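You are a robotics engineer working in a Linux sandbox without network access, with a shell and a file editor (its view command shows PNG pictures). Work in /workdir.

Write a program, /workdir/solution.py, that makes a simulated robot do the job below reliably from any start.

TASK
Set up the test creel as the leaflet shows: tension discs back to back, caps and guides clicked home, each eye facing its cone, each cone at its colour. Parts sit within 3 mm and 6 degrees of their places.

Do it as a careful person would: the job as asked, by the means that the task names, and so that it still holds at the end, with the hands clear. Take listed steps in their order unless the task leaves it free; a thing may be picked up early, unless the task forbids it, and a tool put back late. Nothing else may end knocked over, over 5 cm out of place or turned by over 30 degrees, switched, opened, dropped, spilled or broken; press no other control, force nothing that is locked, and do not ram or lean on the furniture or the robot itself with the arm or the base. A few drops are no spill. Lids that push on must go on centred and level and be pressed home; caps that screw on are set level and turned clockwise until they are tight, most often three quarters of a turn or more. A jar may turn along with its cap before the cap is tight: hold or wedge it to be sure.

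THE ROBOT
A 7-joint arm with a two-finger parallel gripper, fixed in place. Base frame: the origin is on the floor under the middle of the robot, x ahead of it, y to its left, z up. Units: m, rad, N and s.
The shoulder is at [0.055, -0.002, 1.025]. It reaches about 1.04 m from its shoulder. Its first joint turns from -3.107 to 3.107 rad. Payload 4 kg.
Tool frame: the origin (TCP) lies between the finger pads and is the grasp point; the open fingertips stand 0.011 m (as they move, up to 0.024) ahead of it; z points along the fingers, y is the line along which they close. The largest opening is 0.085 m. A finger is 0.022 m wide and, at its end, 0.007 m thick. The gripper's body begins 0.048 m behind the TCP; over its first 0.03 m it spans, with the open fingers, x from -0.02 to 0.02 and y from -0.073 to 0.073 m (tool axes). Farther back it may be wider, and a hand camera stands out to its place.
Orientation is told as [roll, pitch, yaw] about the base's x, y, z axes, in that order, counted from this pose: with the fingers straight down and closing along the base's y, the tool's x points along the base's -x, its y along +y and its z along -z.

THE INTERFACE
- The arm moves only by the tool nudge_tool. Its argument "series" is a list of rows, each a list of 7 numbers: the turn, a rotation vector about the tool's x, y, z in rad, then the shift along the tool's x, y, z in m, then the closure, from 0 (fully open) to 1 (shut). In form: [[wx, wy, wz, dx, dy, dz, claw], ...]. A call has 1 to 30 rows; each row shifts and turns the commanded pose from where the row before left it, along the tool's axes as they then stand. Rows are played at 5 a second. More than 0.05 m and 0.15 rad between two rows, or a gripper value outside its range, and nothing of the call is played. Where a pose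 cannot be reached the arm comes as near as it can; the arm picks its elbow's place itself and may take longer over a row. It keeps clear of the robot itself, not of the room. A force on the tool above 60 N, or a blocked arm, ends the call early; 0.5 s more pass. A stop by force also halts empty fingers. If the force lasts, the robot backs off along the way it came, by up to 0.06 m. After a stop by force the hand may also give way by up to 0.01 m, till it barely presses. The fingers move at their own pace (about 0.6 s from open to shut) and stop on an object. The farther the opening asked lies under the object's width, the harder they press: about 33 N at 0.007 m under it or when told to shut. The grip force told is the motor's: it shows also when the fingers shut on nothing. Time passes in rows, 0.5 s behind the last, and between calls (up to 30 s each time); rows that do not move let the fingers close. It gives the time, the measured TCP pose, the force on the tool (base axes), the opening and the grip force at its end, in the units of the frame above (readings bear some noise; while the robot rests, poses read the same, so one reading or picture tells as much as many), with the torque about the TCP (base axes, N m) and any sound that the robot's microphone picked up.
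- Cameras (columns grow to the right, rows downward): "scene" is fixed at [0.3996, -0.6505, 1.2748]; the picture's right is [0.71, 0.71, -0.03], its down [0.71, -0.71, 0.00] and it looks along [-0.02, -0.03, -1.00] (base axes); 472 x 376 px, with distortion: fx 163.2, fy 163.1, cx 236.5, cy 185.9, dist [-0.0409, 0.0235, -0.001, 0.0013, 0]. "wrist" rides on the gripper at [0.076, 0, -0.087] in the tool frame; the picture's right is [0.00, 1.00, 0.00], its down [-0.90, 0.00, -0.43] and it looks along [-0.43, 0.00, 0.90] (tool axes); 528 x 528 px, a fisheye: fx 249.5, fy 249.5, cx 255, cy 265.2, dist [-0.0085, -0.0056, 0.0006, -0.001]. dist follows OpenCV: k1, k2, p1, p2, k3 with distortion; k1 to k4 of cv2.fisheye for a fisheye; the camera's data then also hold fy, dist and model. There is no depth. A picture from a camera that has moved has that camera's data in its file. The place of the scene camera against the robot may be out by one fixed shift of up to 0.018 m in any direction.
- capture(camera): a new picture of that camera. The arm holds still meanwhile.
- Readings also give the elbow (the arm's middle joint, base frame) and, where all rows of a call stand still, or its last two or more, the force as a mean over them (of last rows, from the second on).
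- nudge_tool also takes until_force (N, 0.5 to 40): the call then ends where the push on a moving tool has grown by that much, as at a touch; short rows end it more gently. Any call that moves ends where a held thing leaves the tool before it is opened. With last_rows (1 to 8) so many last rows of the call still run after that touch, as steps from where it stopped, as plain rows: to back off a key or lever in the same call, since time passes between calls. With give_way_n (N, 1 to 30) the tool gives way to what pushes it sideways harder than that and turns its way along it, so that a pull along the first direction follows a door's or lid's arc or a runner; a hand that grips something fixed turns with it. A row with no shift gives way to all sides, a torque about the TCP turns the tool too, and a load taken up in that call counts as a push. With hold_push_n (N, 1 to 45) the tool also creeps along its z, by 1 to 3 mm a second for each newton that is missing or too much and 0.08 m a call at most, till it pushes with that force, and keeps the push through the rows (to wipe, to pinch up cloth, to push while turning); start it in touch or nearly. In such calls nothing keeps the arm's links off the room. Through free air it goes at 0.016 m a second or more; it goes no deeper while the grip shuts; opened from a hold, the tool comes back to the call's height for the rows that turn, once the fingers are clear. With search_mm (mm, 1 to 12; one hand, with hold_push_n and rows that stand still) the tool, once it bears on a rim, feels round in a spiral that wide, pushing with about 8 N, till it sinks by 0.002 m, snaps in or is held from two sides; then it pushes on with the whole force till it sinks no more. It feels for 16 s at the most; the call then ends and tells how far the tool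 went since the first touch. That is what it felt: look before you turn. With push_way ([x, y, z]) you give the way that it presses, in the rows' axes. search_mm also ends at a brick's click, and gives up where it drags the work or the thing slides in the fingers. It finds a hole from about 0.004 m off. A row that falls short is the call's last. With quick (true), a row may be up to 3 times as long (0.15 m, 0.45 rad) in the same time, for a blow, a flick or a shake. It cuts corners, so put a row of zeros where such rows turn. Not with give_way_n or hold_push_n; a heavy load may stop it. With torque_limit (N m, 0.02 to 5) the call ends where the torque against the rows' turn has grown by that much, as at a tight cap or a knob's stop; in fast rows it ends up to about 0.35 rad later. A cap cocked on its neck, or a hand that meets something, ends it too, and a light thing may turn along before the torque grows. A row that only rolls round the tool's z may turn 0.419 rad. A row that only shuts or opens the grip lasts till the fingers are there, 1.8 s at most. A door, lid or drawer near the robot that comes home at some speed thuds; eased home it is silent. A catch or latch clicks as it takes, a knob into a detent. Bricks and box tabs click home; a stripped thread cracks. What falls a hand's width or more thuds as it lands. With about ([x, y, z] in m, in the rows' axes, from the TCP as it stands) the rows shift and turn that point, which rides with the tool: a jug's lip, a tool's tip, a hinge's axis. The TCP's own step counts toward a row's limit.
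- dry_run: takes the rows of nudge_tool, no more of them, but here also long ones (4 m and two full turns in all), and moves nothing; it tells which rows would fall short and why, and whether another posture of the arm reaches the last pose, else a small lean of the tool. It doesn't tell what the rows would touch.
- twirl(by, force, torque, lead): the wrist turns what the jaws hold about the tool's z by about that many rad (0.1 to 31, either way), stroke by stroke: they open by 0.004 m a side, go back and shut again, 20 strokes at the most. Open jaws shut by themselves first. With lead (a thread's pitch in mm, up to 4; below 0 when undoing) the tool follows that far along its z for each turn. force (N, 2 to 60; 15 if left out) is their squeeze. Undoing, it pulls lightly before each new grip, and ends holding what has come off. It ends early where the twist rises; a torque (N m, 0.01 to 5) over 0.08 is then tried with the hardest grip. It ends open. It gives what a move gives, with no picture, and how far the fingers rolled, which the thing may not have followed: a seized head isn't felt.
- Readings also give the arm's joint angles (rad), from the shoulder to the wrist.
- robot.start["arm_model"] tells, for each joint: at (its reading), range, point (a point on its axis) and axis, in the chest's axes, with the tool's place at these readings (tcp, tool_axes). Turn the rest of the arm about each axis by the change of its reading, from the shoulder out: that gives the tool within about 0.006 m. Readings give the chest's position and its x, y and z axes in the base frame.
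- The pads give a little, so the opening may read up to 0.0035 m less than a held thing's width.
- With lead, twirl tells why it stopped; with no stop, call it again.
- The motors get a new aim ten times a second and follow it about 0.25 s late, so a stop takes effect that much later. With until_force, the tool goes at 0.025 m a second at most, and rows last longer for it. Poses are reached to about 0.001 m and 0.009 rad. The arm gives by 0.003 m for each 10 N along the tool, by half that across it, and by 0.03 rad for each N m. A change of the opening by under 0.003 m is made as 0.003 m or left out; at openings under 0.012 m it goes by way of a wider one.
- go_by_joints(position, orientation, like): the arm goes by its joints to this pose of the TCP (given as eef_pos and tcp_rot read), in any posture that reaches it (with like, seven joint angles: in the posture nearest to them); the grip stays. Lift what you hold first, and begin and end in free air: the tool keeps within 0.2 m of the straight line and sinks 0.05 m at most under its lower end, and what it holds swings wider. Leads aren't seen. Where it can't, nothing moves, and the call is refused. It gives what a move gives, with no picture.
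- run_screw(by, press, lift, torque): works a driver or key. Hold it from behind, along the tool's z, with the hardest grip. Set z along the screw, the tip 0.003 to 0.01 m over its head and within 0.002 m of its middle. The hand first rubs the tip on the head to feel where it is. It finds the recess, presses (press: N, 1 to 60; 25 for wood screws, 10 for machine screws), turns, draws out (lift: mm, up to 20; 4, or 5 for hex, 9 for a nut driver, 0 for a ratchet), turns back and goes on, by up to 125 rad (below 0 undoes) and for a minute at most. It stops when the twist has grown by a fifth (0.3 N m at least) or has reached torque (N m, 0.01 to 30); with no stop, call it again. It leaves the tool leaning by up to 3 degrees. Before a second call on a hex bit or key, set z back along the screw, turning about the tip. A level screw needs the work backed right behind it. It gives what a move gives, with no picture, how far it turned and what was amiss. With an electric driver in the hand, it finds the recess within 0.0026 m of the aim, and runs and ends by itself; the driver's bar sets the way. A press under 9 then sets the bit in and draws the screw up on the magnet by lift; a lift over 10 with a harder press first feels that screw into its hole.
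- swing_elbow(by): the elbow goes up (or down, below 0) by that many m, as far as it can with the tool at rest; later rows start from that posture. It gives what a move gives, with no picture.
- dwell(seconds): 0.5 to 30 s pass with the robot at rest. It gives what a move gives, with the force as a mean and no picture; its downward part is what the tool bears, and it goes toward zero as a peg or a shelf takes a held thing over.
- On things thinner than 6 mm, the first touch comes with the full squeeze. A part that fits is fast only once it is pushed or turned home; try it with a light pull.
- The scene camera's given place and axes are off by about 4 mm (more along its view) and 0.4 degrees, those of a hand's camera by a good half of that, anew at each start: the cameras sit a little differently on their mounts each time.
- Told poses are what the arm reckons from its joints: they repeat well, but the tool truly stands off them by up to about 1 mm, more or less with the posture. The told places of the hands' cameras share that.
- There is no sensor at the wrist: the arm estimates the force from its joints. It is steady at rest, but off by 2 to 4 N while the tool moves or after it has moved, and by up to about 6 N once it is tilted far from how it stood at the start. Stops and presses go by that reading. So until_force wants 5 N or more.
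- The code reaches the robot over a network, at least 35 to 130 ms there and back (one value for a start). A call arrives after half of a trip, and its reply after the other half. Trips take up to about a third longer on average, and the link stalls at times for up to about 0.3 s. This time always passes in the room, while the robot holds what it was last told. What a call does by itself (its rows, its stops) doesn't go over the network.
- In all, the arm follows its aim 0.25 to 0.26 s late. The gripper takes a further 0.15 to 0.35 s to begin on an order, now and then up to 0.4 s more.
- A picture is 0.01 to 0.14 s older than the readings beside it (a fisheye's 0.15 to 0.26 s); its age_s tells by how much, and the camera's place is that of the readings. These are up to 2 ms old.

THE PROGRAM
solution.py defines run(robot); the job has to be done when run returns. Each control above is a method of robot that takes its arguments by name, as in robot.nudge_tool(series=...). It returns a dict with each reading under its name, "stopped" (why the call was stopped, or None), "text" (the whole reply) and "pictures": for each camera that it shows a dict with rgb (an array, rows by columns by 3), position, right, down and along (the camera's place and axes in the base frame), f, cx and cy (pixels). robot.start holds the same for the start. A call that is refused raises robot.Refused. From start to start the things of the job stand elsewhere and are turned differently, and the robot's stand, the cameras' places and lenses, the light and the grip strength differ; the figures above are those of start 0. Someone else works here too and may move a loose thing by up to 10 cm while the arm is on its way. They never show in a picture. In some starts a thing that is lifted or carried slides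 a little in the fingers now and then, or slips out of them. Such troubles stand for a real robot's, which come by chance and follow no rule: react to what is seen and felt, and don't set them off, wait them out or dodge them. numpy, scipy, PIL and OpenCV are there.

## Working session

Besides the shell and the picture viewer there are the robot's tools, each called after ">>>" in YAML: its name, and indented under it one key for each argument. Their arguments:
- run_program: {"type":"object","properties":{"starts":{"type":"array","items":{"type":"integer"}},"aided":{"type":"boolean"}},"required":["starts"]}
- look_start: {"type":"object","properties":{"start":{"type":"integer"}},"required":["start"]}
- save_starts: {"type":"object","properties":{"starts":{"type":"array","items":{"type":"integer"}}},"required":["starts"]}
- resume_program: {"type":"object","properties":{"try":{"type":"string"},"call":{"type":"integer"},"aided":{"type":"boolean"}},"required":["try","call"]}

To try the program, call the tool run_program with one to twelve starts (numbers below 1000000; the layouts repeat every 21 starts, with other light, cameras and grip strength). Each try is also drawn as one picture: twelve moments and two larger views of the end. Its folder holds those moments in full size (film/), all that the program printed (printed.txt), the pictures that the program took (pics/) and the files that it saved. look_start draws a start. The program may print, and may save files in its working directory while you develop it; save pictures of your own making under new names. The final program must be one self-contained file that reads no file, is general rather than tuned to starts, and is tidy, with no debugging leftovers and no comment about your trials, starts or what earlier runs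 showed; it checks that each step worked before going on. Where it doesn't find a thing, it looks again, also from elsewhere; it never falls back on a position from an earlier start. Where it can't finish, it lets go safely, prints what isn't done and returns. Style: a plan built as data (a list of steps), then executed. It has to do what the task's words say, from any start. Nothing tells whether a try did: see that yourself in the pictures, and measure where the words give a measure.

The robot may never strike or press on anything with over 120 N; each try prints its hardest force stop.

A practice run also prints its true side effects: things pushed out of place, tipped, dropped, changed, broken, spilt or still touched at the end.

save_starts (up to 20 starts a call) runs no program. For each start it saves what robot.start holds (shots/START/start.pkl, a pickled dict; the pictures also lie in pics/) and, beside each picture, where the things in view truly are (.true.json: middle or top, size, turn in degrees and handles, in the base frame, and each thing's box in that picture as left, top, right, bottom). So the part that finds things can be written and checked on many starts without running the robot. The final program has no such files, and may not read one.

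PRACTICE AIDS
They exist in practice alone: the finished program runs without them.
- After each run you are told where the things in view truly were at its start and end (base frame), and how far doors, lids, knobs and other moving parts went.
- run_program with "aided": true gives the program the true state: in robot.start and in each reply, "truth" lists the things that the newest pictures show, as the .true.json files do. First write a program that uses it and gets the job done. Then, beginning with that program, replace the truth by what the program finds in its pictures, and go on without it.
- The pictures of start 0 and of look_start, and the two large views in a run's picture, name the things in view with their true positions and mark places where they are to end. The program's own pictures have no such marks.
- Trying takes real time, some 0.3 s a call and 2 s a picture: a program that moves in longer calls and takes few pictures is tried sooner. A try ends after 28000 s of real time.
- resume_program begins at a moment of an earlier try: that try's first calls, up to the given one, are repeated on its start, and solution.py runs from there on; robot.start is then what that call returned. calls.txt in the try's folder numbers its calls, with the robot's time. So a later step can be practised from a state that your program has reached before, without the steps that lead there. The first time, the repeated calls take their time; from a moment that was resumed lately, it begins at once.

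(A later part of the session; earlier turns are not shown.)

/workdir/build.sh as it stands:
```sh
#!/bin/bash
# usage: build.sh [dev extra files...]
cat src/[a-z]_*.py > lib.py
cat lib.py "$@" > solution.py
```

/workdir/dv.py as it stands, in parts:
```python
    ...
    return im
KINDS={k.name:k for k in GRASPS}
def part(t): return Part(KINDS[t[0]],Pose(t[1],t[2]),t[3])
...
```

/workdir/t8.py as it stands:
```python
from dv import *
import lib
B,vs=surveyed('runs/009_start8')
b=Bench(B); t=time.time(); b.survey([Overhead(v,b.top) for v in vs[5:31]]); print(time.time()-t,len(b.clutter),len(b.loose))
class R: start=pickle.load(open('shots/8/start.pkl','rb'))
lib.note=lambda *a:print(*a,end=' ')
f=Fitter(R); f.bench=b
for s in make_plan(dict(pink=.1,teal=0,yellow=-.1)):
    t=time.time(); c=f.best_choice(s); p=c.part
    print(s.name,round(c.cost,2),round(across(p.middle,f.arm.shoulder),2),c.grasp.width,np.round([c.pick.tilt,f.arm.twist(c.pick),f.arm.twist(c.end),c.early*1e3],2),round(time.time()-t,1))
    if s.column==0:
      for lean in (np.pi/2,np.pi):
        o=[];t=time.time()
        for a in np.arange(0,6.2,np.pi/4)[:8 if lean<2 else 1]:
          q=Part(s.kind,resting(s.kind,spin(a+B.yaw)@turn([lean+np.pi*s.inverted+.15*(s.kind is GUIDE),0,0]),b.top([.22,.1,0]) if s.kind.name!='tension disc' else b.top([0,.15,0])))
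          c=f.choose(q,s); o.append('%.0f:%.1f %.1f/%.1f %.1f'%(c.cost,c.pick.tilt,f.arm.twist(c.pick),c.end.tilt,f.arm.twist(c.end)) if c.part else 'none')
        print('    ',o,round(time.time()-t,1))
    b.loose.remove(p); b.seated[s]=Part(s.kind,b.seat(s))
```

```bash
cd /workdir && cat src/g_arm.py src/h_plan.py
```

```text
# ---------------------------------------------------------------------------------------------------- the arm

class Arm:
    """Moves the tool between holds and keeps the latest readings."""

    def __init__(self, robot):
        self.robot = robot
        self.reply = robot.start
        self.sounds = []
        self.claw = 0.0
        self.mount = np.zeros(6)
        self.gains = white_balance(robot.start["pictures"]["wrist"]["rgb"])
        self.shoulder = np.add(robot.start["chest position"], robot.start["arm_model"]["point"][1])
        self.offsets = []                   # between the told places of the tool and of its camera
        self.first_view = self._view(robot.start["pictures"]["wrist"])
        self.aim = self.pose                # the commanded pose, from which the next row counts
        self.hold = Hold(self.aim.p, self.aim.yaw)

    @property
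    def pose(self):
        """The tool's pose, in step with the camera's."""
        offset, told = np.mean(self.offsets[-8:], axis=0), self._told()
        return Pose(told.p + offset[:3], turn(offset[3:]) @ told.R)

    def _told(self):
        rotation = Rotation.from_euler("xyz", self.reply["tcp_rot"]).as_matrix() @ np.diag([-1.0, 1.0, -1.0])
        return Pose(np.array(self.reply["eef_pos"]), rotation)

    @property
    def opening(self):
        return self.reply["width"]

    @property
    def asked_opening(self):
        return FULL_OPENING * (1 - self.claw)

    @property
    def force(self):
        return np.array(self.reply["ft_force"])

    def heading(self, point):
        return np.arctan2(point[1] - self.shoulder[1], point[0] - self.shoulder[0])

    def at(self, heading, radius, z):
        return np.r_[(self.shoulder + radius * spin(heading)[:, 0])[:2], z]

    def twist(self, hold):
        """How far the last joint is from its middle, where the camera points away from the robot."""
        return wrap(hold.yaw - self.heading(hold.p))

    def reaches(self, hold):
        """Whether the wrist gets there, and need not bend too far, with the elbow more or less up."""
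        pose = hold.pose
        wrist = pose([0, 0, -WRIST_LENGTH]) - self.shoulder
        stretch, along = np.linalg.norm(wrist), unit(wrist)
        if not 0.28 < stretch < WRIST_REACH:
            return False
        cosine = (stretch ** 2 + FOREARM ** 2 - UPPER_ARM ** 2) / (2 * stretch * FOREARM)
        up, aside = unit(UP - along[2] * along), unit(np.cross(UP, along))
        swivel = np.array([[-0.6], [0.0], [0.6]])
        forearms = cosine * along - np.sqrt(1 - cosine ** 2) * (np.cos(swivel) * up + np.sin(swivel) * aside)
        return (forearms @ pose.R[:, 2]).max() > np.cos(WRIST_BEND)

    def _take(self, reply):
        self.reply = reply
        if reply.get("heard"):
            self.sounds.append(str(reply["heard"]))
        return reply["stopped"]

    def unfold(self, hold):
        """Goes to a hold in free air by the joints, into the posture with the elbow up."""
        like = [-self.heading(hold.p), 0.6, 0.0, 1.2, 0.0, 1.3, self.twist(hold)]
        angles = Rotation.from_matrix(hold.pose.R @ np.diag([-1.0, 1.0, -1.0])).as_euler("xyz")
        try:
            stopped = self._take(self.robot.go_by_joints(position=hold.p.tolist(), orientation=angles.tolist(),
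                                                         like=[float(angle) for angle in like]))
        except self.robot.Refused:
            return self.move(hold)
        self.aim = self.pose if stopped else hold.pose
        self.hold = Hold(self.aim.p, self.aim.yaw) if stopped else hold
        return stopped

    def path(self, holds, pace, start):
        """Holds one row apart, easing in and out of each leg; the last joint keeps off its limits."""
        path = [start]
        for goal in holds:
            here = path[-1]
            swing = wrap(self.heading(goal.p) - self.heading(here.p)) + self.twist(goal) - self.twist(here)
            goal = replace(goal, yaw=here.yaw + swing)
            rows = max(np.linalg.norm(goal.p - here.p) / pace, np.hypot(swing, goal.tilt - here.tilt) / 0.14)
            if rows > 1e-3:
                ramp = [0.3, 0.7] if pace > 0.01 and rows > 0.5 else []
                steps = np.cumsum(ramp + [1] * int(np.ceil(rows - 2 * sum(ramp))) + ramp[::-1])
                path += [here.toward(goal, share) for share in steps / steps[-1]]
        return path[1:] or path

    def move(self, *holds, pace=0.04, rest=0, trim=True, **options):
        """Moves through the holds, `pace` metres a row, and stays `rest` rows. Returns why it stopped, or None."""
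        path = self.path(holds, pace, self.hold)
        path += path[-1:] * rest
        for first in range(0, len(path), 30):
            leg, rows, before = path[first:first + 30], [], self.hold
            for hold in leg:
                step = self.aim.inverse() @ hold.pose
                rows.append(np.r_[turn_vector(step.R), step.p, self.claw].round(7).tolist())
                self.hold, self.aim = hold, hold.pose
            stopped = self._take(self.robot.nudge_tool(series=rows, **options))
            if stopped:
                self._settle_on([before] + leg)
                return stopped
        if trim and not options:
            self._trim(0.5)
        return None

    def _settle_on(self, leg):
        """After a stop, the commanded pose is where the tool got to."""
        pose = self.pose
        shares = np.linspace(0, 1, 6)
        nearest = min((a.toward(b, share) for a, b in zip(leg, leg[1:]) for share in shares),
                      key=lambda hold: np.linalg.norm(hold.p - pose.p) + 0.2 * np.linalg.norm(hold.pose.R - pose.R))
        self.hold, self.aim = replace(nearest, p=pose.p), pose

    def relax(self):
        """Takes the load off the tool by asking for the pose that it is in."""
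        self.move(replace(self.hold, p=self.pose.p), pace=0.01, trim=False)

    def feel_in(self):
        """Pushes down lightly and feels round for the way in."""
        self.move(rest=3, hold_push_n=8, search_mm=5, push_way=(-UP @ self.aim.R).tolist())
        self.hold, self.aim = replace(self.hold, p=self.pose.p), self.pose

    def _trim(self, share):
        """Books a share of the tool's miss in free air, so that the next move makes up for it."""
        shift = self.pose.p - self.aim.p
        twist = turn_vector(self.pose.R @ self.aim.R.T)
        if np.linalg.norm(shift) < 0.008 and np.linalg.norm(twist) < 0.04:
            self.aim = Pose(self.aim.p + share * shift, turn(0.5 * share * twist) @ self.aim.R)

    def set_opening(self, opening):
        """The fingers go to this opening with the next move."""
        self.claw = float(np.clip(1 - opening / FULL_OPENING, 0, 1))

    def grip(self, opening):
        self.set_opening(opening)
        self._take(self.robot.nudge_tool(series=[[0.0] * 6 + [self.claw]]))

    def _view(self, picture):
        view, told = View(picture, self.gains, self.opening, self.mount), self._told()
        self.offsets.append(np.r_[view.tool.p - told.p, turn_vector(view.tool.R @ told.R.T)])
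        return view

    def look(self, balance=False):
        picture = self.robot.capture(camera="wrist")["pictures"]["wrist"]
        if balance:
            self.gains = white_balance(picture["rgb"])
        return self._view(picture)


# ---------------------------------------------------------------------------------------------------- the plan

@dataclass(frozen=True, eq=False)
class Step:
    """One part goes down on a post or peg, or into a socket."""
    name: str
    kind: Kind
    column: float
    row: float
    entry: float                # height over the creel where the part's lower end meets its post, peg or socket
    seat: float                 # and where that end comes to rest
    inverted: bool = False
    clicks: bool = False


def make_plan(colour_columns):
    """The steps in the leaflet's order."""
    def each(name, *place, **options):
        return [Step(f"{side} {name}", place[0], column, *place[1:], **options)
                for side, column in zip(("left", "middle", "right"), COLUMNS)]

    lower = each("lower disc", DISC, POST_ROW, POST_TOP, 0.0085, inverted=True)
    upper = each("upper disc", DISC, POST_ROW, POST_TOP, 0.0175)
    return [lower[0], upper[0], *lower[1:], *upper[1:],
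            *each("weight", WEIGHT, POST_ROW, POST_TOP, 0.019),
            *each("cap", CAP, POST_ROW, POST_TOP, 0.050, clicks=True),
            *each("guide", GUIDE, SOCKET_ROW, SOCKET_TOP, 0.002, clicks=True),
            *(Step(kind.name, kind, colour_columns[colour], PEG_ROW, PEG_TOP, 0.0) for colour, kind in CONES.items())]


# ---------------------------------------------------------------------------------------------------- the bench

STOCK = {**{kind: 1 for kind in CONES.values()}, WEIGHT: 3, CAP: 3, GUIDE: 3, DISC: 6}
LEAST_SCORE = 0.3
CREEL_PINS = {POST_ROW: Kind("post", "grey", ((9, 0), (9, 16), (3.5, 16), (3.5, 58))),
              SOCKET_ROW: Kind("socket", "grey", ((9, 0), (9, 14))),
              PEG_ROW: Kind("peg", "grey", ((5.5, 0), (5.5, 65)))}


class Bench:
    """What is known to stand where."""

    def __init__(self, board):
        self.board, self.top = board, board.shifted(-BOARD_THICKNESS * UP)
        self.loose, self.seated = [], {}
        self.heights, self.clutter = None, np.zeros((0, 3))
        self.bare_spots = []                # places that are known to be on the bench
        rim = rectangle(np.zeros(3), BOARD_HALF, 3 * MM)[:, :3]
        face = Grid(Pose(0 * UP), BOARD_HALF, 7 * MM).points.reshape(-1, 3)
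        pins = [pin.surface + [x, y, 0] for y, pin in CREEL_PINS.items() for x in COLUMNS]
        self.creel = board(np.vstack([rim, rim - 7 * MM * UP, face, *pins]))

    def seat(self, step):
        """The middle of the seated part's lower end, with the creel's axes."""
        return self.board @ Pose(np.array([step.column, step.row, step.seat]))

    def parts(self):
        return [*self.loose, *self.seated.values()]

    def lacks(self, kind):
        return STOCK[kind] - sum(part.kind is kind for part in self.parts())

    def off_creel(self, points):
        """How far points lie outside the creel's edge."""
        return (np.abs(self.board.local(points)[..., :2]) - BOARD_HALF).max(-1)

    def vacant(self, point):
        pins = self.board([[x, y, 0] for x in COLUMNS for y in CREEL_PINS])
        return across(pins, point).min() > 0.012 and all(
            across(point, part.middle) > part.kind.radius + 5 * MM for part in self.parts())

    def admit(self, found):
        """Takes the best of these finds into the stock, as far as parts of their kind are lacking."""
        for part in sorted(found, key=lambda each: -each.score):
            if part.score > LEAST_SCORE and self.lacks(part.kind) and self.vacant(part.middle):
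                self.loose.append(part)

    def survey(self, overheads):
        """Finds the parts as they are laid out, and maps whatever else stands about."""
        points, half = standing_points(overheads, self.top), (0.62, 0.42)
        self.heights, self.loose = Heights(points, self.top), []
        self.admit(part for kind in STOCK if self.lacks(kind)
                   for part in find_upright(overheads, kind, self.top, half, self.heights)
                   if self.off_creel(part.middle) > 0)
        self.find_lacking(overheads, self.top, half)
        self.bare_spots += [np.r_[part.middle[:2], self.top.p[2]] for part in self.loose]
        unknown = self.off_creel(points) > 4 * MM
        for part in self.loose:
            unknown &= cKDTree(part.surface).query(points)[0] > 0.018
        rack = Grid(self.top.shifted(RACK_SEAT * UP), half, 4 * MM)
        wooden = ndimage.binary_opening(agreement(overheads, Kind("rack", "wood", ()), rack) > 0.5, iterations=2)
        self.heights = Heights(points[unknown], self.top)
        self.clutter = np.vstack([self.heights.columns(), rack.points[wooden]])

    def find_lacking(self, overheads, area, half):
        """Looks in an area, on the bench and on the creel, for the parts whose place is not known."""
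        for kind in filter(self.lacks, STOCK):
            found = [part for part in find_upright(overheads, kind, area, half, self.heights)
                     if self.off_creel(part.middle) > 0]
            for rise, side in ((0, 1), (BOARD_THICKNESS, -1)):
                found += find_fallen(overheads, kind, area.shifted(rise * UP), half, self.heights,
                                     lambda spot: side * self.off_creel(spot) > -0.01 and self.vacant(spot))
            note('found', kind.name, [(p.middle * 1e3, int(np.degrees(np.arccos(p.pose.R[2, 2].clip(-1, 1)))), p.score) for p in sorted(found, key=lambda p: -p.score)[:4]]) #dev
            self.admit(found)

    def update(self, overheads, point):
        """Checks the stock round a point against new pictures."""
        for part in [part for part in self.loose if across(part.middle, point) < 0.16]:
            views = clear_views(overheads, part.middle, part.middle[2] + 0.08, self.heights)
            if len(views) >= 2:
                seen = fit_part(views, part.kind, [part.pose], 3 * MM) if part.level else refit(views, part)
                if seen.score < 0.6 * part.score:
                    note('gone', part.kind.name, part.middle * 1e3, part.score, seen.score) #dev
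                    self.loose.remove(part)
                else:
                    part.pose = seen.pose
        self.find_lacking(overheads, Pose(np.r_[point[:2], self.top.p[2]], self.top.R), (0.2, 0.2))

    def obstacles(self, near, within, without=None):
        points = np.vstack([self.clutter, self.creel, *(part.surface for part in self.parts() if part is not without)])
        return points[across(points, near) < within]


# ---------------------------------------------------------------------------------------------------- grasps

PLAY = 0.012                    # the open fingers are this much wider than the part

# For each kind: how high over its lower end the fingertips come when it stands, the point of its axis that they
# take when it lies, and its width there.
GRIPS = {DISC: [(0.0015, 0.0045, 0.034)], WEIGHT: [(0.004, 0.0085, 0.022)], CAP: [(0.002, 0.008, 0.018)],
         GUIDE: [(0.022, 0.034, 0.022)],
         **{kind: [(0.068, 0.072, 0.0355), (0.0935, 0.105, 0.021)] for kind in CONES.values()}}


def hand_gaps(hold, opening, points):
    """The least distance of these points from the fingers, and from the rest of the hand."""
    local = hold.pose.local(points).astype(np.float32)
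    local = local[(np.abs(local - [0.02, 0, -0.17]) < [0.115, 0.105, 0.225]).all(1)]
    gaps = [np.maximum(low - local, local - high).max(1).min(initial=0.03) for low, high in hand_boxes(opening)]
    return min(gaps[:4]), min(gaps[4:])


def hand_lows(hold, opening):
    """The height of the lowest point of the fingers, and of the rest of the hand."""
    lows = hold.p[2] + (hand_boxes(opening) * hold.pose.R[2]).min(1).sum(1)
    return lows[:4].min(), lows[4:].min()


@dataclass(frozen=True, eq=False)
class Grasp:
    """The point `anchor` up a part's axis lies at `pad` in the tool frame. With the part upright, the hand has `tilt`."""
    anchor: float
    pad: tuple
    width: float
    tilt: float

    def hold(self, frame, yaw):
        """The hold on a part whose lower end and axis are the frame's origin and z."""
        lean = np.arctan2(frame.R[:, 2] @ spin(yaw)[:, 0], frame.R[2, 2])
        hold = Hold(frame(self.anchor * UP), yaw, wrap(self.tilt - lean))
        return replace(hold, p=hold.pose(np.negative(self.pad)))


def grasp_options(kind, frame, floor):
    """Ways to take a part: a penalty, the grasp, and the yaws of the hand that fit it (None if all do)."""
    axis = frame.R[:, 2]
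    lean, way = np.arccos(np.clip(axis[2], -1, 1)), np.arctan2(axis[1], axis[0])
    for rank, (bite, anchor, width) in enumerate(GRIPS[kind]):
        for tilt in sorted(np.arange(-0.72, 1.0, 0.08), key=abs):
            sin, cos, tip = np.sin(tilt), np.cos(tilt), tip_ahead(width)
            if abs(axis[2]) > 0.99:
                edge = bite + FINGER_HALF_WIDTH * (1 - abs(sin)) * abs(sin)
                grasp = Grasp(edge if axis[2] > 0 else kind.height - edge, (-FINGER_HALF_WIDTH * sin, 0, tip), width,
                              tilt if axis[2] > 0 else wrap(tilt + np.pi))
                yield 2 * rank, grasp, frame.yaw + np.array([-0.5, 0.5]) * np.pi if kind is GUIDE else None
            else:
                room = (frame(anchor * UP)[2] - floor - 1.5 * MM - FINGER_HALF_WIDTH * abs(sin)) / cos
                for depth, side in product({min(room, 0.012), min(room, 0.005)} if room > 0.002 else (), (1, -1)):
                    grasp = Grasp(anchor, (0, 0, tip - depth), width, wrap(tilt + side * lean))
                    yield 2 * rank + 150 * (0.012 - depth), grasp, [way + (side < 0) * np.pi]
```

```bash
cd /workdir && cat src/i_work.py
```

```text
# ---------------------------------------------------------------------------------------------------- the work

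CLEAR_HEIGHT = 0.135            # over the bench: clear of a cone on its peg
CARRY_HEIGHT = 0.096            # clear of posts, caps and empty pegs
TOUCH = 7                       # N
GIVE = 0.7 * MM                 # of the arm, for each newton
ATTEMPTS = 7

first = itemgetter(0)


class Choice(NamedTuple):
    """How to move a part: from the hold `pick` to the hold `end`, which is on its seat if `direct`."""
    cost: float
    part: Part = None
    grasp: Grasp = None
    direct: bool = True
    pick: Hold = None
    end: Hold = None
    early: float = 0.0          # the fingers let go this far above the seat


class Fitter:
    """Carries out the steps."""

    def __init__(self, robot):
        self.robot, self.arm = robot, Arm(robot)
        self.bench = None
        self.held = None                    # the part in the fingers, posed in the tool frame

    # ------------------------------------------------------------------------------------------ looking

    def look_from(self, hold, balance=False):
        self.arm.move(hold, rest=2)
        return self.arm.look(balance)

    def find_creel(self):
        """Returns the creel's pose and the pictures of it on which the hand camera was calibrated."""
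        arm, level = self.arm, USUAL_BENCH_HEIGHT + BOARD_THICKNESS
        scene = self.robot.start["pictures"]["scene"]
        leads = [pose.p for pose in board_candidates([View(scene, white_balance(scene["rgb"])), arm.first_view], level)]
        ahead = arm.heading(arm.hold.p)
        leads += [arm.at(ahead + swing, 0.55, level) for swing in (0, 0.6, -0.6, 1.2, -1.2)]
        for lead in leads:
            heading = arm.heading(lead)
            eye = arm.at(heading, np.clip(across(lead, arm.shoulder) - 0.03, 0.4, 0.68), level + 0.33)
            arm.unfold(Hold(eye, heading).with_camera_at(eye))
            views = [self.look_from(arm.hold, balance=True)]
            boards = (recognise_board(views[0], guess) for guess in board_candidates(views, level))
            board = next(filter(None, boards), None)
            if board:
                for row, twist, tilt in ((0.06, 0, 0.5), (0.02, -2, 0), (0.02, 2, 0)):
                    views.append(self.look_from(Hold(board([0, row, 0.13]), arm.heading(board.p) + twist, tilt)))
                    board, arm.mount, support = calibrate(views, board, arm.mount, (9, 5, 2.5, 1.5))
                if support > 0.6:
                    return board, views
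                arm.mount = np.zeros(6)
        raise Trouble("the creel is nowhere to be seen")

    def sweep(self, board):
        """Pictures along two arcs over the bench: a low one for the parts, a high one for what stands behind."""
        arm, views = self.arm, []
        heading, distance = arm.heading(board.p), across(board.p, arm.shoulder)
        arm.set_opening(FULL_OPENING)
        for swings, radius, height, twist, tilt in (
                (np.linspace(0.75, -0.8, 13), min(distance - 0.04, 0.58), 0.29, np.pi / 2, 0.0),
                (np.linspace(-0.75, 0.75, 13), distance + 0.04, 0.40, 0.0, 0.45)):
            for index, way in enumerate(heading + swings):
                eye = arm.at(way, radius + 0.018 * (-1) ** index, board.p[2] + height)
                views.append(self.look_from(Hold(eye, way + twist, tilt).with_camera_at(eye)))
        return views

    def survey(self):
        """Finds the creel and all parts. Returns the column of each colour."""
        board, close_views = self.find_creel()
        views = self.sweep(board)
        near = [view for view in views if np.linalg.norm(view.position - board.p) < 0.38]
        board, self.arm.mount, _ = calibrate(close_views + near, board, self.arm.mount, (3, 2, 1.5))
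        for view in views:
            view.remount(self.arm.mount)
        self.bench = Bench(board)
        self.bench.survey([Overhead(view, self.bench.top) for view in views])
        note('board', board.p * 1e3, np.degrees(board.yaw), self.arm.mount * 1e3, _) #dev
        keep('survey', board=board, mount=self.arm.mount, loose=self.bench.loose, clutter=self.bench.clutter) #dev
        return label_columns(close_views, board)

    def look_around(self, point):
        """Takes stock anew round a point."""
        arm, bench = self.arm, self.bench
        self.travel(self.raised(arm.hold, CLEAR_HEIGHT))
        arm.set_opening(FULL_OPENING)
        heading, radius = arm.heading(point), np.clip(across(point, arm.shoulder) - 0.02, 0.4, 0.78)
        overheads = []
        for aside, out in ((0.085, 0), (0, -0.08), (0, 0.04), (-0.085, 0)):
            eye = arm.at(heading + aside / radius, radius + out, bench.top.p[2] + 0.23)
            hold = Hold(eye, heading, max(0.0, radius + out - 0.7) * 3).with_camera_at(eye)
            self.travel(self.made_free(self.raised(hold, CLEAR_HEIGHT)))
            overheads.append(Overhead(arm.look(), bench.top))
        keep('around', point=point, loose=bench.loose, seated=list(bench.seated.values())) #dev
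        bench.update(overheads, point)
        keep('updated', loose=bench.loose) #dev

    def search(self, kind, point):
        """Looks for a lost part: round the point where it was last, then all over the bench."""
        bench, known = self.bench, list(self.bench.loose)
        self.look_around(point)
        if bench.lacks(kind):
            self.travel(Hold(bench.board.p + 0.2 * UP, self.arm.heading(bench.board.p)))
            bench.survey([Overhead(view, bench.top) for view in self.sweep(bench.board)])
        for part in [part for part in bench.loose if part not in known and not part.level]:
            if across(part.middle, point) > 0.07:
                self.look_around(part.middle)

    # ------------------------------------------------------------------------------------------ moving

    def made_free(self, hold):
        """The hold, drawn toward the robot and up as far as it takes to reach it with room to spare."""
        back = 0.02 * unit(UP - 3 * spin(self.arm.heading(hold.p))[:, 0])
        points = self.bench.obstacles(hold.p, 0.5)
        for _ in range(12):
            if self.arm.reaches(hold) and min(hand_gaps(hold, FULL_OPENING, points)) > 0.02:
                break
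            hold = hold.shifted(back)
        return hold

    def raised(self, hold, height):
        """The hold, lifted if need be till the hand and what it holds are this high over the bench."""
        low = min(hand_lows(hold, self.arm.opening))
        if self.held:
            low = min(low, hold.pose(self.held.surface)[:, 2].min())
        return hold.shifted(max(0.0, self.bench.top.p[2] + height - low) * UP)

    def room(self, hold, points):
        gap = min(hand_gaps(hold, max(self.arm.opening, self.arm.asked_opening), points))
        if self.held:
            local = (hold.pose @ self.held.pose).local(points) - self.held.kind.height / 2 * UP
            beside = np.maximum(across(local, UP) - self.held.kind.radius, np.abs(local[:, 2]) - self.held.kind.height / 2)
            gap = beside.min(initial=gap)
        return gap

    def travel(self, goal):
        """Goes up, across by a free way, and down to a hold."""
        arm, routes = self.arm, []
        points = self.bench.obstacles(goal.p, 2)
        points = points[points[:, 2] > self.bench.top.p[2] + 0.06]
        ways = [(CLEAR_HEIGHT + extra, inward) for extra, inward in ((0, 0), (0, 0.1), (0.05, 0.1), (0.05, 0.2), (0.15, 0.1))]
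        for height, inward in [(CARRY_HEIGHT, 0)] * bool(self.held) + ways:
            start, end = self.raised(arm.hold, height), self.raised(goal, height)
            middle = [hold.shifted(-inward * spin(arm.heading(hold.p))[:, 0]) for hold in (start, end) if inward]
            route = [start, *filter(arm.reaches, middle), end]
            room = min(self.room(hold, points) for hold in arm.path(route, 0.025, start))
            routes.append((min(room, 0.014), -len(routes), route))
            if room >= 0.014:
                break
        if len(routes) > 2: note('routes', [r[0] * 1e3 for r in routes]) #dev
        stopped = arm.move(*max(routes)[2], goal, pace=0.03 if self.held else 0.04, rest=2)
        if stopped:
            raise Trouble(stopped)
        if np.linalg.norm(arm.pose.p - goal.p) > 0.008:
            raise Trouble("the arm does not get there")

    def settle(self, hold):
        """Works the tool onto a hold in free air more closely than one move does."""
        for _ in range(3):
            self.arm.move(hold, pace=0.01, rest=1)
            if across(self.arm.pose.p, hold.p) < 0.45 * MM:
                break

    def lower(self, hold, pace=0.005, force=TOUCH):
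        """Goes down to a hold, or till the hand meets something. Returns how far it stays above."""
        self.arm.move(hold, pace=pace, until_force=force)
        return self.arm.pose.p[2] - hold.p[2]

    # ------------------------------------------------------------------------------------------ choosing holds

    def awkwardness(self, hold, width, points):
        """What speaks against working in this hold; infinite if it is out of reach or the hand would hit something."""
        arm = self.arm
        clear_of_bench = hand_lows(hold, width)[1] - self.bench.top.p[2]
        if clear_of_bench < 0.005 or not (arm.reaches(hold) and arm.reaches(hold.shifted(CLEAR_HEIGHT * UP))):
            return np.inf
        fingers, body = np.min([hand_gaps(hold, opening, points) for opening in (width, width + PLAY)], axis=0)
        if fingers < 0.001 or body < 0.003:
            return np.inf
        return (3 * abs(hold.tilt) + 0.3 * abs(arm.twist(hold)) + 0.1 * arm.twist(hold) ** 4
                + 3 * (1 - min(fingers / 0.008, 1)) ** 2 + 4 * (1 - min(body, clear_of_bench, 0.025) / 0.025) ** 2)

    def easiest(self, holds, width, points):
        """The least awkward of these holds, after its awkwardness."""
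        return min(((self.awkwardness(hold, width, points), hold) for hold in holds), key=first)

    def all_yaws(self, point):
        return self.arm.heading(point) + np.radians(np.arange(-150, 151, 10))

    def hold_at_seat(self, step, grasp, points):
        """The cost of seating a part in this grasp, the hold with the part seated, and how much higher to let go."""
        seat = self.bench.seat(step)
        yaws = seat.yaw + np.array([-0.5, 0.5]) * np.pi if step.kind is GUIDE else self.all_yaws(seat.p)
        own = across(points, seat.p) < DISC.radius + MM
        stack = points[own & (across(points, seat.p) > grasp.width / 2 - MM), 2].max(initial=0)
        early = max(0.0, stack + MM - hand_lows(grasp.hold(seat, 0), grasp.width)[0])
        for rise in np.arange(early, step.entry - step.seat - 0.005, 0.012):
            cost, hold = self.easiest([grasp.hold(seat.shifted(rise * UP), yaw) for yaw in yaws], grasp.width, points[~own])
            if cost < np.inf:
                return cost + 50 * rise, hold.shifted(-rise * UP), rise
        return np.inf, None, None

    def hold_on_bench(self, kind, grasp, lean, without=None):
        """The cost of setting a part down on a bare spot with its axis leaning so, and the hold for it."""
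        bench, options = self.bench, [(np.inf, None)]
        for spot in bench.bare_spots:
            points = bench.obstacles(spot, 0.35, without)
            if across(points, spot).min(initial=1) > kind.radius + 0.015:
                frames = {yaw: resting(kind, spin(yaw) @ turn([0, lean, 0]), spot) for yaw in self.all_yaws(spot)[::3]}
                cost, hold = self.easiest([grasp.hold(frame, yaw) for yaw, frame in frames.items()], grasp.width, points)
                options.append((cost + 10 * abs(bench.board.local(spot)[1]), hold))
        return min(options, key=first)

    def choose(self, part, step):
        """The cheapest way to get this part to the step's seat, or else to turn it toward that."""
        bench = self.bench
        around_part = bench.obstacles(part.middle, 0.35, without=part)
        around_seat = bench.obstacles(bench.seat(step).p, 0.35, without=part)
        frames = [part.pose, flipped(part.kind, part.pose)]
        best = Choice(np.inf)
        for frame in frames if part.kind is WEIGHT else [frames[step.inverted]]:
            for penalty, grasp, yaws in grasp_options(part.kind, frame, part.surface[:, 2].min()):
                holds = [grasp.hold(frame, yaw) for yaw in (self.all_yaws(part.middle) if yaws is None else yaws)]
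                direct, lean = -0.8 < grasp.tilt < 1.6, np.copysign(np.pi / 2, grasp.tilt)
                if not direct and (frame.R[2, 2] > -0.5 or abs(grasp.tilt - lean) > 1):
                    continue
                penalty += 0 if direct else 30
                if penalty + 3 * abs(holds[0].tilt) + 3 * direct * abs(grasp.tilt) >= best.cost:
                    continue
                cost, pick = self.easiest(holds, grasp.width, around_part)
                if cost + penalty < best.cost:
                    more, *end = (self.hold_at_seat(step, grasp, around_seat) if direct
                                  else self.hold_on_bench(part.kind, grasp, lean, part))
                    best = min(best, Choice(penalty + cost + more, part, grasp, direct, pick, *end), key=first)
        return best

    # ------------------------------------------------------------------------------------------ one step

    def best_choice(self, step):
        def uprightness(part):
            return abs(part.pose.R[2, 2]) if part.kind is WEIGHT else part.pose.R[2, 2] * (-1) ** step.inverted

        parts = [part for part in self.bench.loose if part.kind is step.kind]
        in_the_way = [part for part in parts if self.bench.off_creel(part.middle) < 0]
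        for group in (in_the_way, [part for part in parts if uprightness(part) > -0.5], parts):
            choice = min([Choice(np.inf), *(self.choose(part, step) for part in group)], key=first)
            if choice.part:
                return choice
        raise Missing(f"no {step.kind.name} is to be had")

    def pick(self, choice):
        """Looks at the part from close by, and takes it."""
        arm, part, grasp = self.arm, choice.part, choice.grasp
        hover = (part.surface[:, 2].max() - hand_lows(choice.pick, grasp.width)[0] + 0.012) * UP
        arm.set_opening(grasp.width + PLAY)
        self.travel(choice.pick.shifted(hover))
        view = arm.look()
        seen = fit_part([view], part.kind, [part.pose], 5 * MM)
        if part.kind is DISC and part.level:
            seen = fit_disc([view], part.middle - DISC.height / 2 * UP, 4 * MM)
        note('seen', part.middle * 1e3, part.score, (seen.middle - part.middle) * 1e3, seen.score, getattr(seen, 'info', ''), 'cost', choice.cost, 'tilt', choice.pick.tilt, choice.end.tilt, 'twist', arm.twist(arm.hold), arm.twist(choice.end), 'w', grasp.width * 1e3) #dev
        keep('seen', part=seen) #dev
        if seen.score < 0.5 * part.score:
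            self.bench.loose.remove(part)
            raise Lost(f"the {part.kind.name} is no longer where it was", part.middle)
        if seen.pose.R[:, 2] @ part.pose.R[:, 2] < 0:
            part.pose = seen.pose
            raise Trouble("the disc lies the other way up")
        change = seen.pose @ part.pose.inverse()
        if part.level and part.kind is not GUIDE:
            change = Pose(seen.middle - part.middle)
        hold, part.pose = Hold(change(choice.pick.p), choice.pick.yaw + change.yaw, choice.pick.tilt), seen.pose
        self.settle(hold.shifted(hover))
        self.bench.loose.remove(part)
        if self.lower(hold) > 0.003 and self.lower(hold, 0.002) > 0.003:
            raise Lost("the fingers met something on their way down", part.middle)
        arm.grip(0.0)
        note('grip', arm.opening * 1e3, arm.reply['finger_force'], hold.pose.local(arm.pose.p) * 1e3) #dev
        if abs(arm.opening - grasp.width + 0.001) > 0.004:
            arm.grip(grasp.width + PLAY)
            raise Lost("the fingers did not close on the part", part.middle)
        held = Part(part.kind, arm.pose.inverse() @ part.pose)
        axis = held.pose.R[:, 2]
        self.held = Part(part.kind, held.moved([0, -held.middle[1], 0], np.cross(axis, axis * [1, 0, 1])))
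        arm.look(); keep('gripped', part=self.held) #dev

    def carry(self, hold):
        """Lifts the held part and takes it to a hold."""
        arm, width = self.arm, self.arm.opening
        try:
            if arm.move(arm.hold.shifted(0.02 * UP), pace=0.008):
                raise Trouble("the part does not come up")
            self.travel(hold)
        finally:
            if arm.opening < min(width / 2, 0.01):
                self.held = None
                self.robot.dwell(seconds=3)
                raise Lost("the part slipped out of the fingers", arm.pose.p)

    def check_grip(self, view):
        """Measures how the part sits in the fingers now."""
        held = self.held
        shifts = Grid(Pose(0 * UP, view.tool.R @ turn([np.pi / 2, 0, 0])), (0.008, 0.012), 0.0005).points.reshape(-1, 3) #dev
        sc = np.array([edge_scores(view, held.kind, view.tool @ held.moved(0, [0, a, 0]), shifts) for a in np.arange(-0.3, 0.31, 0.1)]) #dev
        a, b = np.unravel_index(sc.argmax(), sc.shape) #dev
        note('in hand', edge_scores(view, held.kind, view.tool @ held.pose)[0], sc.max(), shifts[b] @ view.tool.R * 1e3, a - 3, self.arm.opening * 1e3) #dev
        keep('inhand', part=self.held) #dev

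    def let_go(self, width, rise):
        """Opens the fingers and lifts them off."""
        self.arm.grip(width + PLAY)
        self.held = None
        self.arm.move(self.arm.hold.shifted(rise * UP), pace=0.015, rest=2)

    def set_down(self, hold, width):
        """Puts the held part down on the bench."""
        part = Part(self.held.kind, hold.pose @ self.held.pose, 0.6)
        drop = (self.bench.top.p[2] - part.surface[:, 2].min()) * UP
        self.carry(hold.shifted(drop + 0.012 * UP))
        self.lower(hold.shifted(drop - MM * UP), 0.002)
        self.let_go(width, 0.05)
        self.bench.loose.append(replace(part, pose=part.pose.shifted(drop)))
        return part.middle

    def press(self, limit, reach):
        """Presses down till something clicks, harder each time. Returns whether it did."""
        arm, start = self.arm, self.arm.hold
        arm.sounds.clear()
        for force in range(limit % 15 + 15, limit + 1, 15):
            self.lower(start.shifted(-(reach + GIVE * force) * UP), 0.002, min(force, 40))
            note('press', force, (arm.pose.p - start.p) * 1e3, arm.force, arm.sounds, bool(arm.reply['stopped'])) #dev
            arm.relax()
            if arm.sounds or arm.pose.p[2] < start.p[2] - reach:
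                break
        return "snap" in arm.sounds

    def mount(self, step, choice):
        """Carries the held part to its place, threads it and lets go."""
        arm, bench, seat = self.arm, self.bench, self.bench.seat(step)
        middle = seat(step.kind.height / 2 * UP)
        home = choice.end.shifted(middle - choice.end.pose(self.held.middle))
        entry = step.entry - step.seat
        self.carry(home.shifted((entry + 0.006) * UP))
        self.check_grip(arm.look())
        self.settle(home.shifted((entry + 0.003) * UP))
        threaded = max(entry - 0.008, 0.002)
        miss = self.lower(home.shifted(threaded * UP), 0.002)
        note('thread', across(arm.pose.p, home.p) * 1e3, miss * 1e3, arm.force) #dev
        if miss > 0.003:
            arm.feel_in()
            note('SEARCH', arm.reply['text'][:200], (arm.pose.p - home.p) * 1e3) #dev
            home = arm.hold.at_height(home.p[2])
        miss = self.lower(home.shifted(choice.early * UP))
        note('down', miss * 1e3, arm.force) #dev
        if miss + choice.early > entry - 0.004:
            raise Trouble("the part does not go on")
        clicked = step.clicks and self.press(40 if step.kind is GUIDE else 18, 0.003)
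        top = max(bench.board.p[2] + step.entry, middle[2] + step.kind.height / 2)
        self.let_go(choice.grasp.width, top + 0.012 - hand_lows(arm.hold, choice.grasp.width)[0])
        if step.clicks and not clicked:
            self.press_home(step)
        pose = flipped(step.kind, seat) if step.inverted else seat
        seen = fit_part([arm.look()], step.kind, [pose], 3 * MM)
        note('seated', pose.local(seen.pose.p) * 1e3, np.degrees(wrap(seen.pose.yaw - pose.yaw)), seen.score, 'elbow', arm.reply['elbow'][2], 't', arm.reply['time_s']) #dev
        keep('seated', part=seen) #dev
        bench.seated[step] = Part(step.kind, pose)

    def press_home(self, step):
        """Presses a part that sits on its seat with the shut fingertips."""
        arm, seat = self.arm, self.bench.seat(step)
        tips = Hold(seat((step.kind.height + tip_ahead(0)) * UP), seat.yaw - np.pi / 2)
        arm.set_opening(0.0)
        self.travel(tips.shifted(0.008 * UP))
        self.lower(tips.shifted(0.001 * UP), 0.002)
        clicked = self.press(55, 0.004)
        arm.move(tips.shifted(0.015 * UP), pace=0.01)
        arm.grip(0.04)
        if not clicked:
            raise Trouble("the part does not click home")

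    def carry_out(self, step):
        note('==', step.name) #dev
        for _ in range(ATTEMPTS):
            try:
                choice = self.best_choice(step)
                self.pick(choice)
                if choice.direct:
                    return self.mount(step, choice)
                self.search(step.kind, self.set_down(choice.end, choice.grasp.width))
            except Lost as lost:
                print(f"{step.name}: {lost.args[0]}; looking for it")
                note('LOST', lost.args[0], lost.args[1] * 1e3) #dev
                self.search(step.kind, lost.args[1])
            except Missing:
                raise
            except Trouble as trouble:
                print(f"{step.name}: {trouble}")
                note('TROUBLE', trouble) #dev
                self.arm.look() #dev
                if self.held:
                    raise
        raise Trouble("it failed too often")


def run(robot):
    fitter = Fitter(robot)
    plan = make_plan(fitter.survey())
    for step in plan:
        try:
            fitter.carry_out(step)
        except Trouble as trouble:
            print('FAILED', step.name, trouble)
            fitter.let_go(0.04, 0.05)
```

```bash
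cd /workdir && sed -i 's/for k in GRASPS/for k in GRIPS/' dv.py && ./build.sh dev_rec.py && OMP_NUM_THREADS=1 python3 t8.py
```

```text
20.418251514434814 9238 18
left lower disc 0.0 0.62 0.034 [-0.  0.  0.  0.] 0.5
left upper disc 0.0 0.67 0.034 [-0.  0.  0.  0.] 0.5
middle lower disc 0.0 0.52 0.034 [-0.  0.  0.  0.] 0.3
     ['8:-0.2 -0.0/1.3 -0.4', '8:-0.2 0.8/1.3 -0.4', '9:-0.4 1.5/1.2 0.4', '11:1.0 -0.8/-0.6 1.9', '18:-0.4 3.1/1.2 0.4', '11:1.0 0.8/-0.6 1.9', '9:-0.3 -1.6/1.3 -0.4', '8:-0.2 -0.8/1.3 -0.4'] 12.5
     ['37:1.0 -0.7/-0.6 1.5'] 0.4
right lower disc 0.48 0.69 0.034 [0.1 0.  0.  0. ] 0.1
middle upper disc 0.0 0.56 0.034 [-0.  0.  0.  0.] 0.4
     ['8:-0.2 -0.0/1.4 -0.4', '7:-0.5 0.8/1.1 0.0', '7:-0.5 1.5/1.1 0.0', '8:1.0 -0.8/-0.6 -1.6', '17:-0.4 3.1/1.2 0.4', '8:1.0 0.8/-0.6 -1.6', '7:-0.5 -1.6/1.1 0.0', '7:-0.5 -0.8/1.1 0.0'] 11.4
     ['37:1.0 -0.7/-0.6 1.5'] 0.5
right upper disc 0.39 0.61 0.034 [-0.   0.9  0.   0. ] 0.2
left weight 0.23 0.53 0.022 [-0.   0.   0.   4.5] 0.6
middle weight 1.14 0.7 0.022 [0.1 0.9 0.  4.5] 0.5
     ['7:-0.5 -0.4/1.1 -0.2', '7:-0.5 0.3/1.1 -0.2', '7:-0.5 1.1/1.1 -0.2', '8:-0.5 1.9/1.1 -0.2', '7:-0.5 -0.4/1.1 -0.2', '7:-0.5 0.3/1.1 -0.2', '7:-0.5 1.1/1.1 -0.2', '8:-0.5 1.9/1.1 -0.2'] 13.3
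     ['0:-0.0 0.0/-0.0 0.0'] 0.8
right weight 3.59 0.87 0.022 [0.6 0.  0.  4.5] 0.1
left cap 0.0 0.46 0.018 [-0.  0.  0.  0.] 0.3
middle cap 0.05 0.54 0.018 [-0.   0.2  0.   0. ] 0.2
     ['7:-0.2 -0.4/1.3 -0.4', '6:-0.5 0.3/1.1 -0.2', '7:-0.5 1.1/1.1 -0.2', '8:-0.5 1.9/1.1 -0.2', '12:-0.5 2.7/1.1 -0.2', '14:-0.2 -2.8/1.3 -0.4', '8:-0.5 -2.0/1.1 -0.2', '7:-0.2 -1.2/1.4 -0.4'] 4.9
     ['36:-0.7 0.9/0.9 0.0'] 0.6
right cap 0.16 0.56 0.018 [-0.  -0.5  0.   0. ] 0.1
left guide 1.24 0.59 0.022 [-0.   0.3 -0.2  0. ] 0.1
middle guide 1.28 0.61 0.022 [-0.   0.4 -0.   0. ] 0.1
     ['none', 'none', 'none', 'none', 'none', 'none', 'none', 'none'] 0.0
     ['36:0.8 -0.5/-0.6 1.6'] 1.6
right guide 7.51 0.64 0.022 [0.7 0.5 0.2 0. ] 0.0
yellow cone 0.96 0.72 0.0355 [0.2 0.  0.  0. ] 0.1
teal cone 0.59 0.68 0.0355 [0.1 0.  0.  0. ] 0.1
     ['6:-0.4 -0.4/1.2 0.0', '6:-0.4 0.3/1.2 0.0', '5:-0.7 1.1/0.9 -0.2', '6:0.9 -1.3/-0.7 1.6', '6:0.9 -0.5/-0.7 1.6', '7:0.8 0.4/-0.8 1.6', '9:-0.3 -2.0/1.3 0.0', '9:-0.1 -1.2/1.5 0.0'] 22.8
     ['35:-0.7 1.0/0.9 0.0'] 1.3
pink cone 2.95 0.82 0.0355 [ 0.5  0.  -0.2  0. ] 0.1
```

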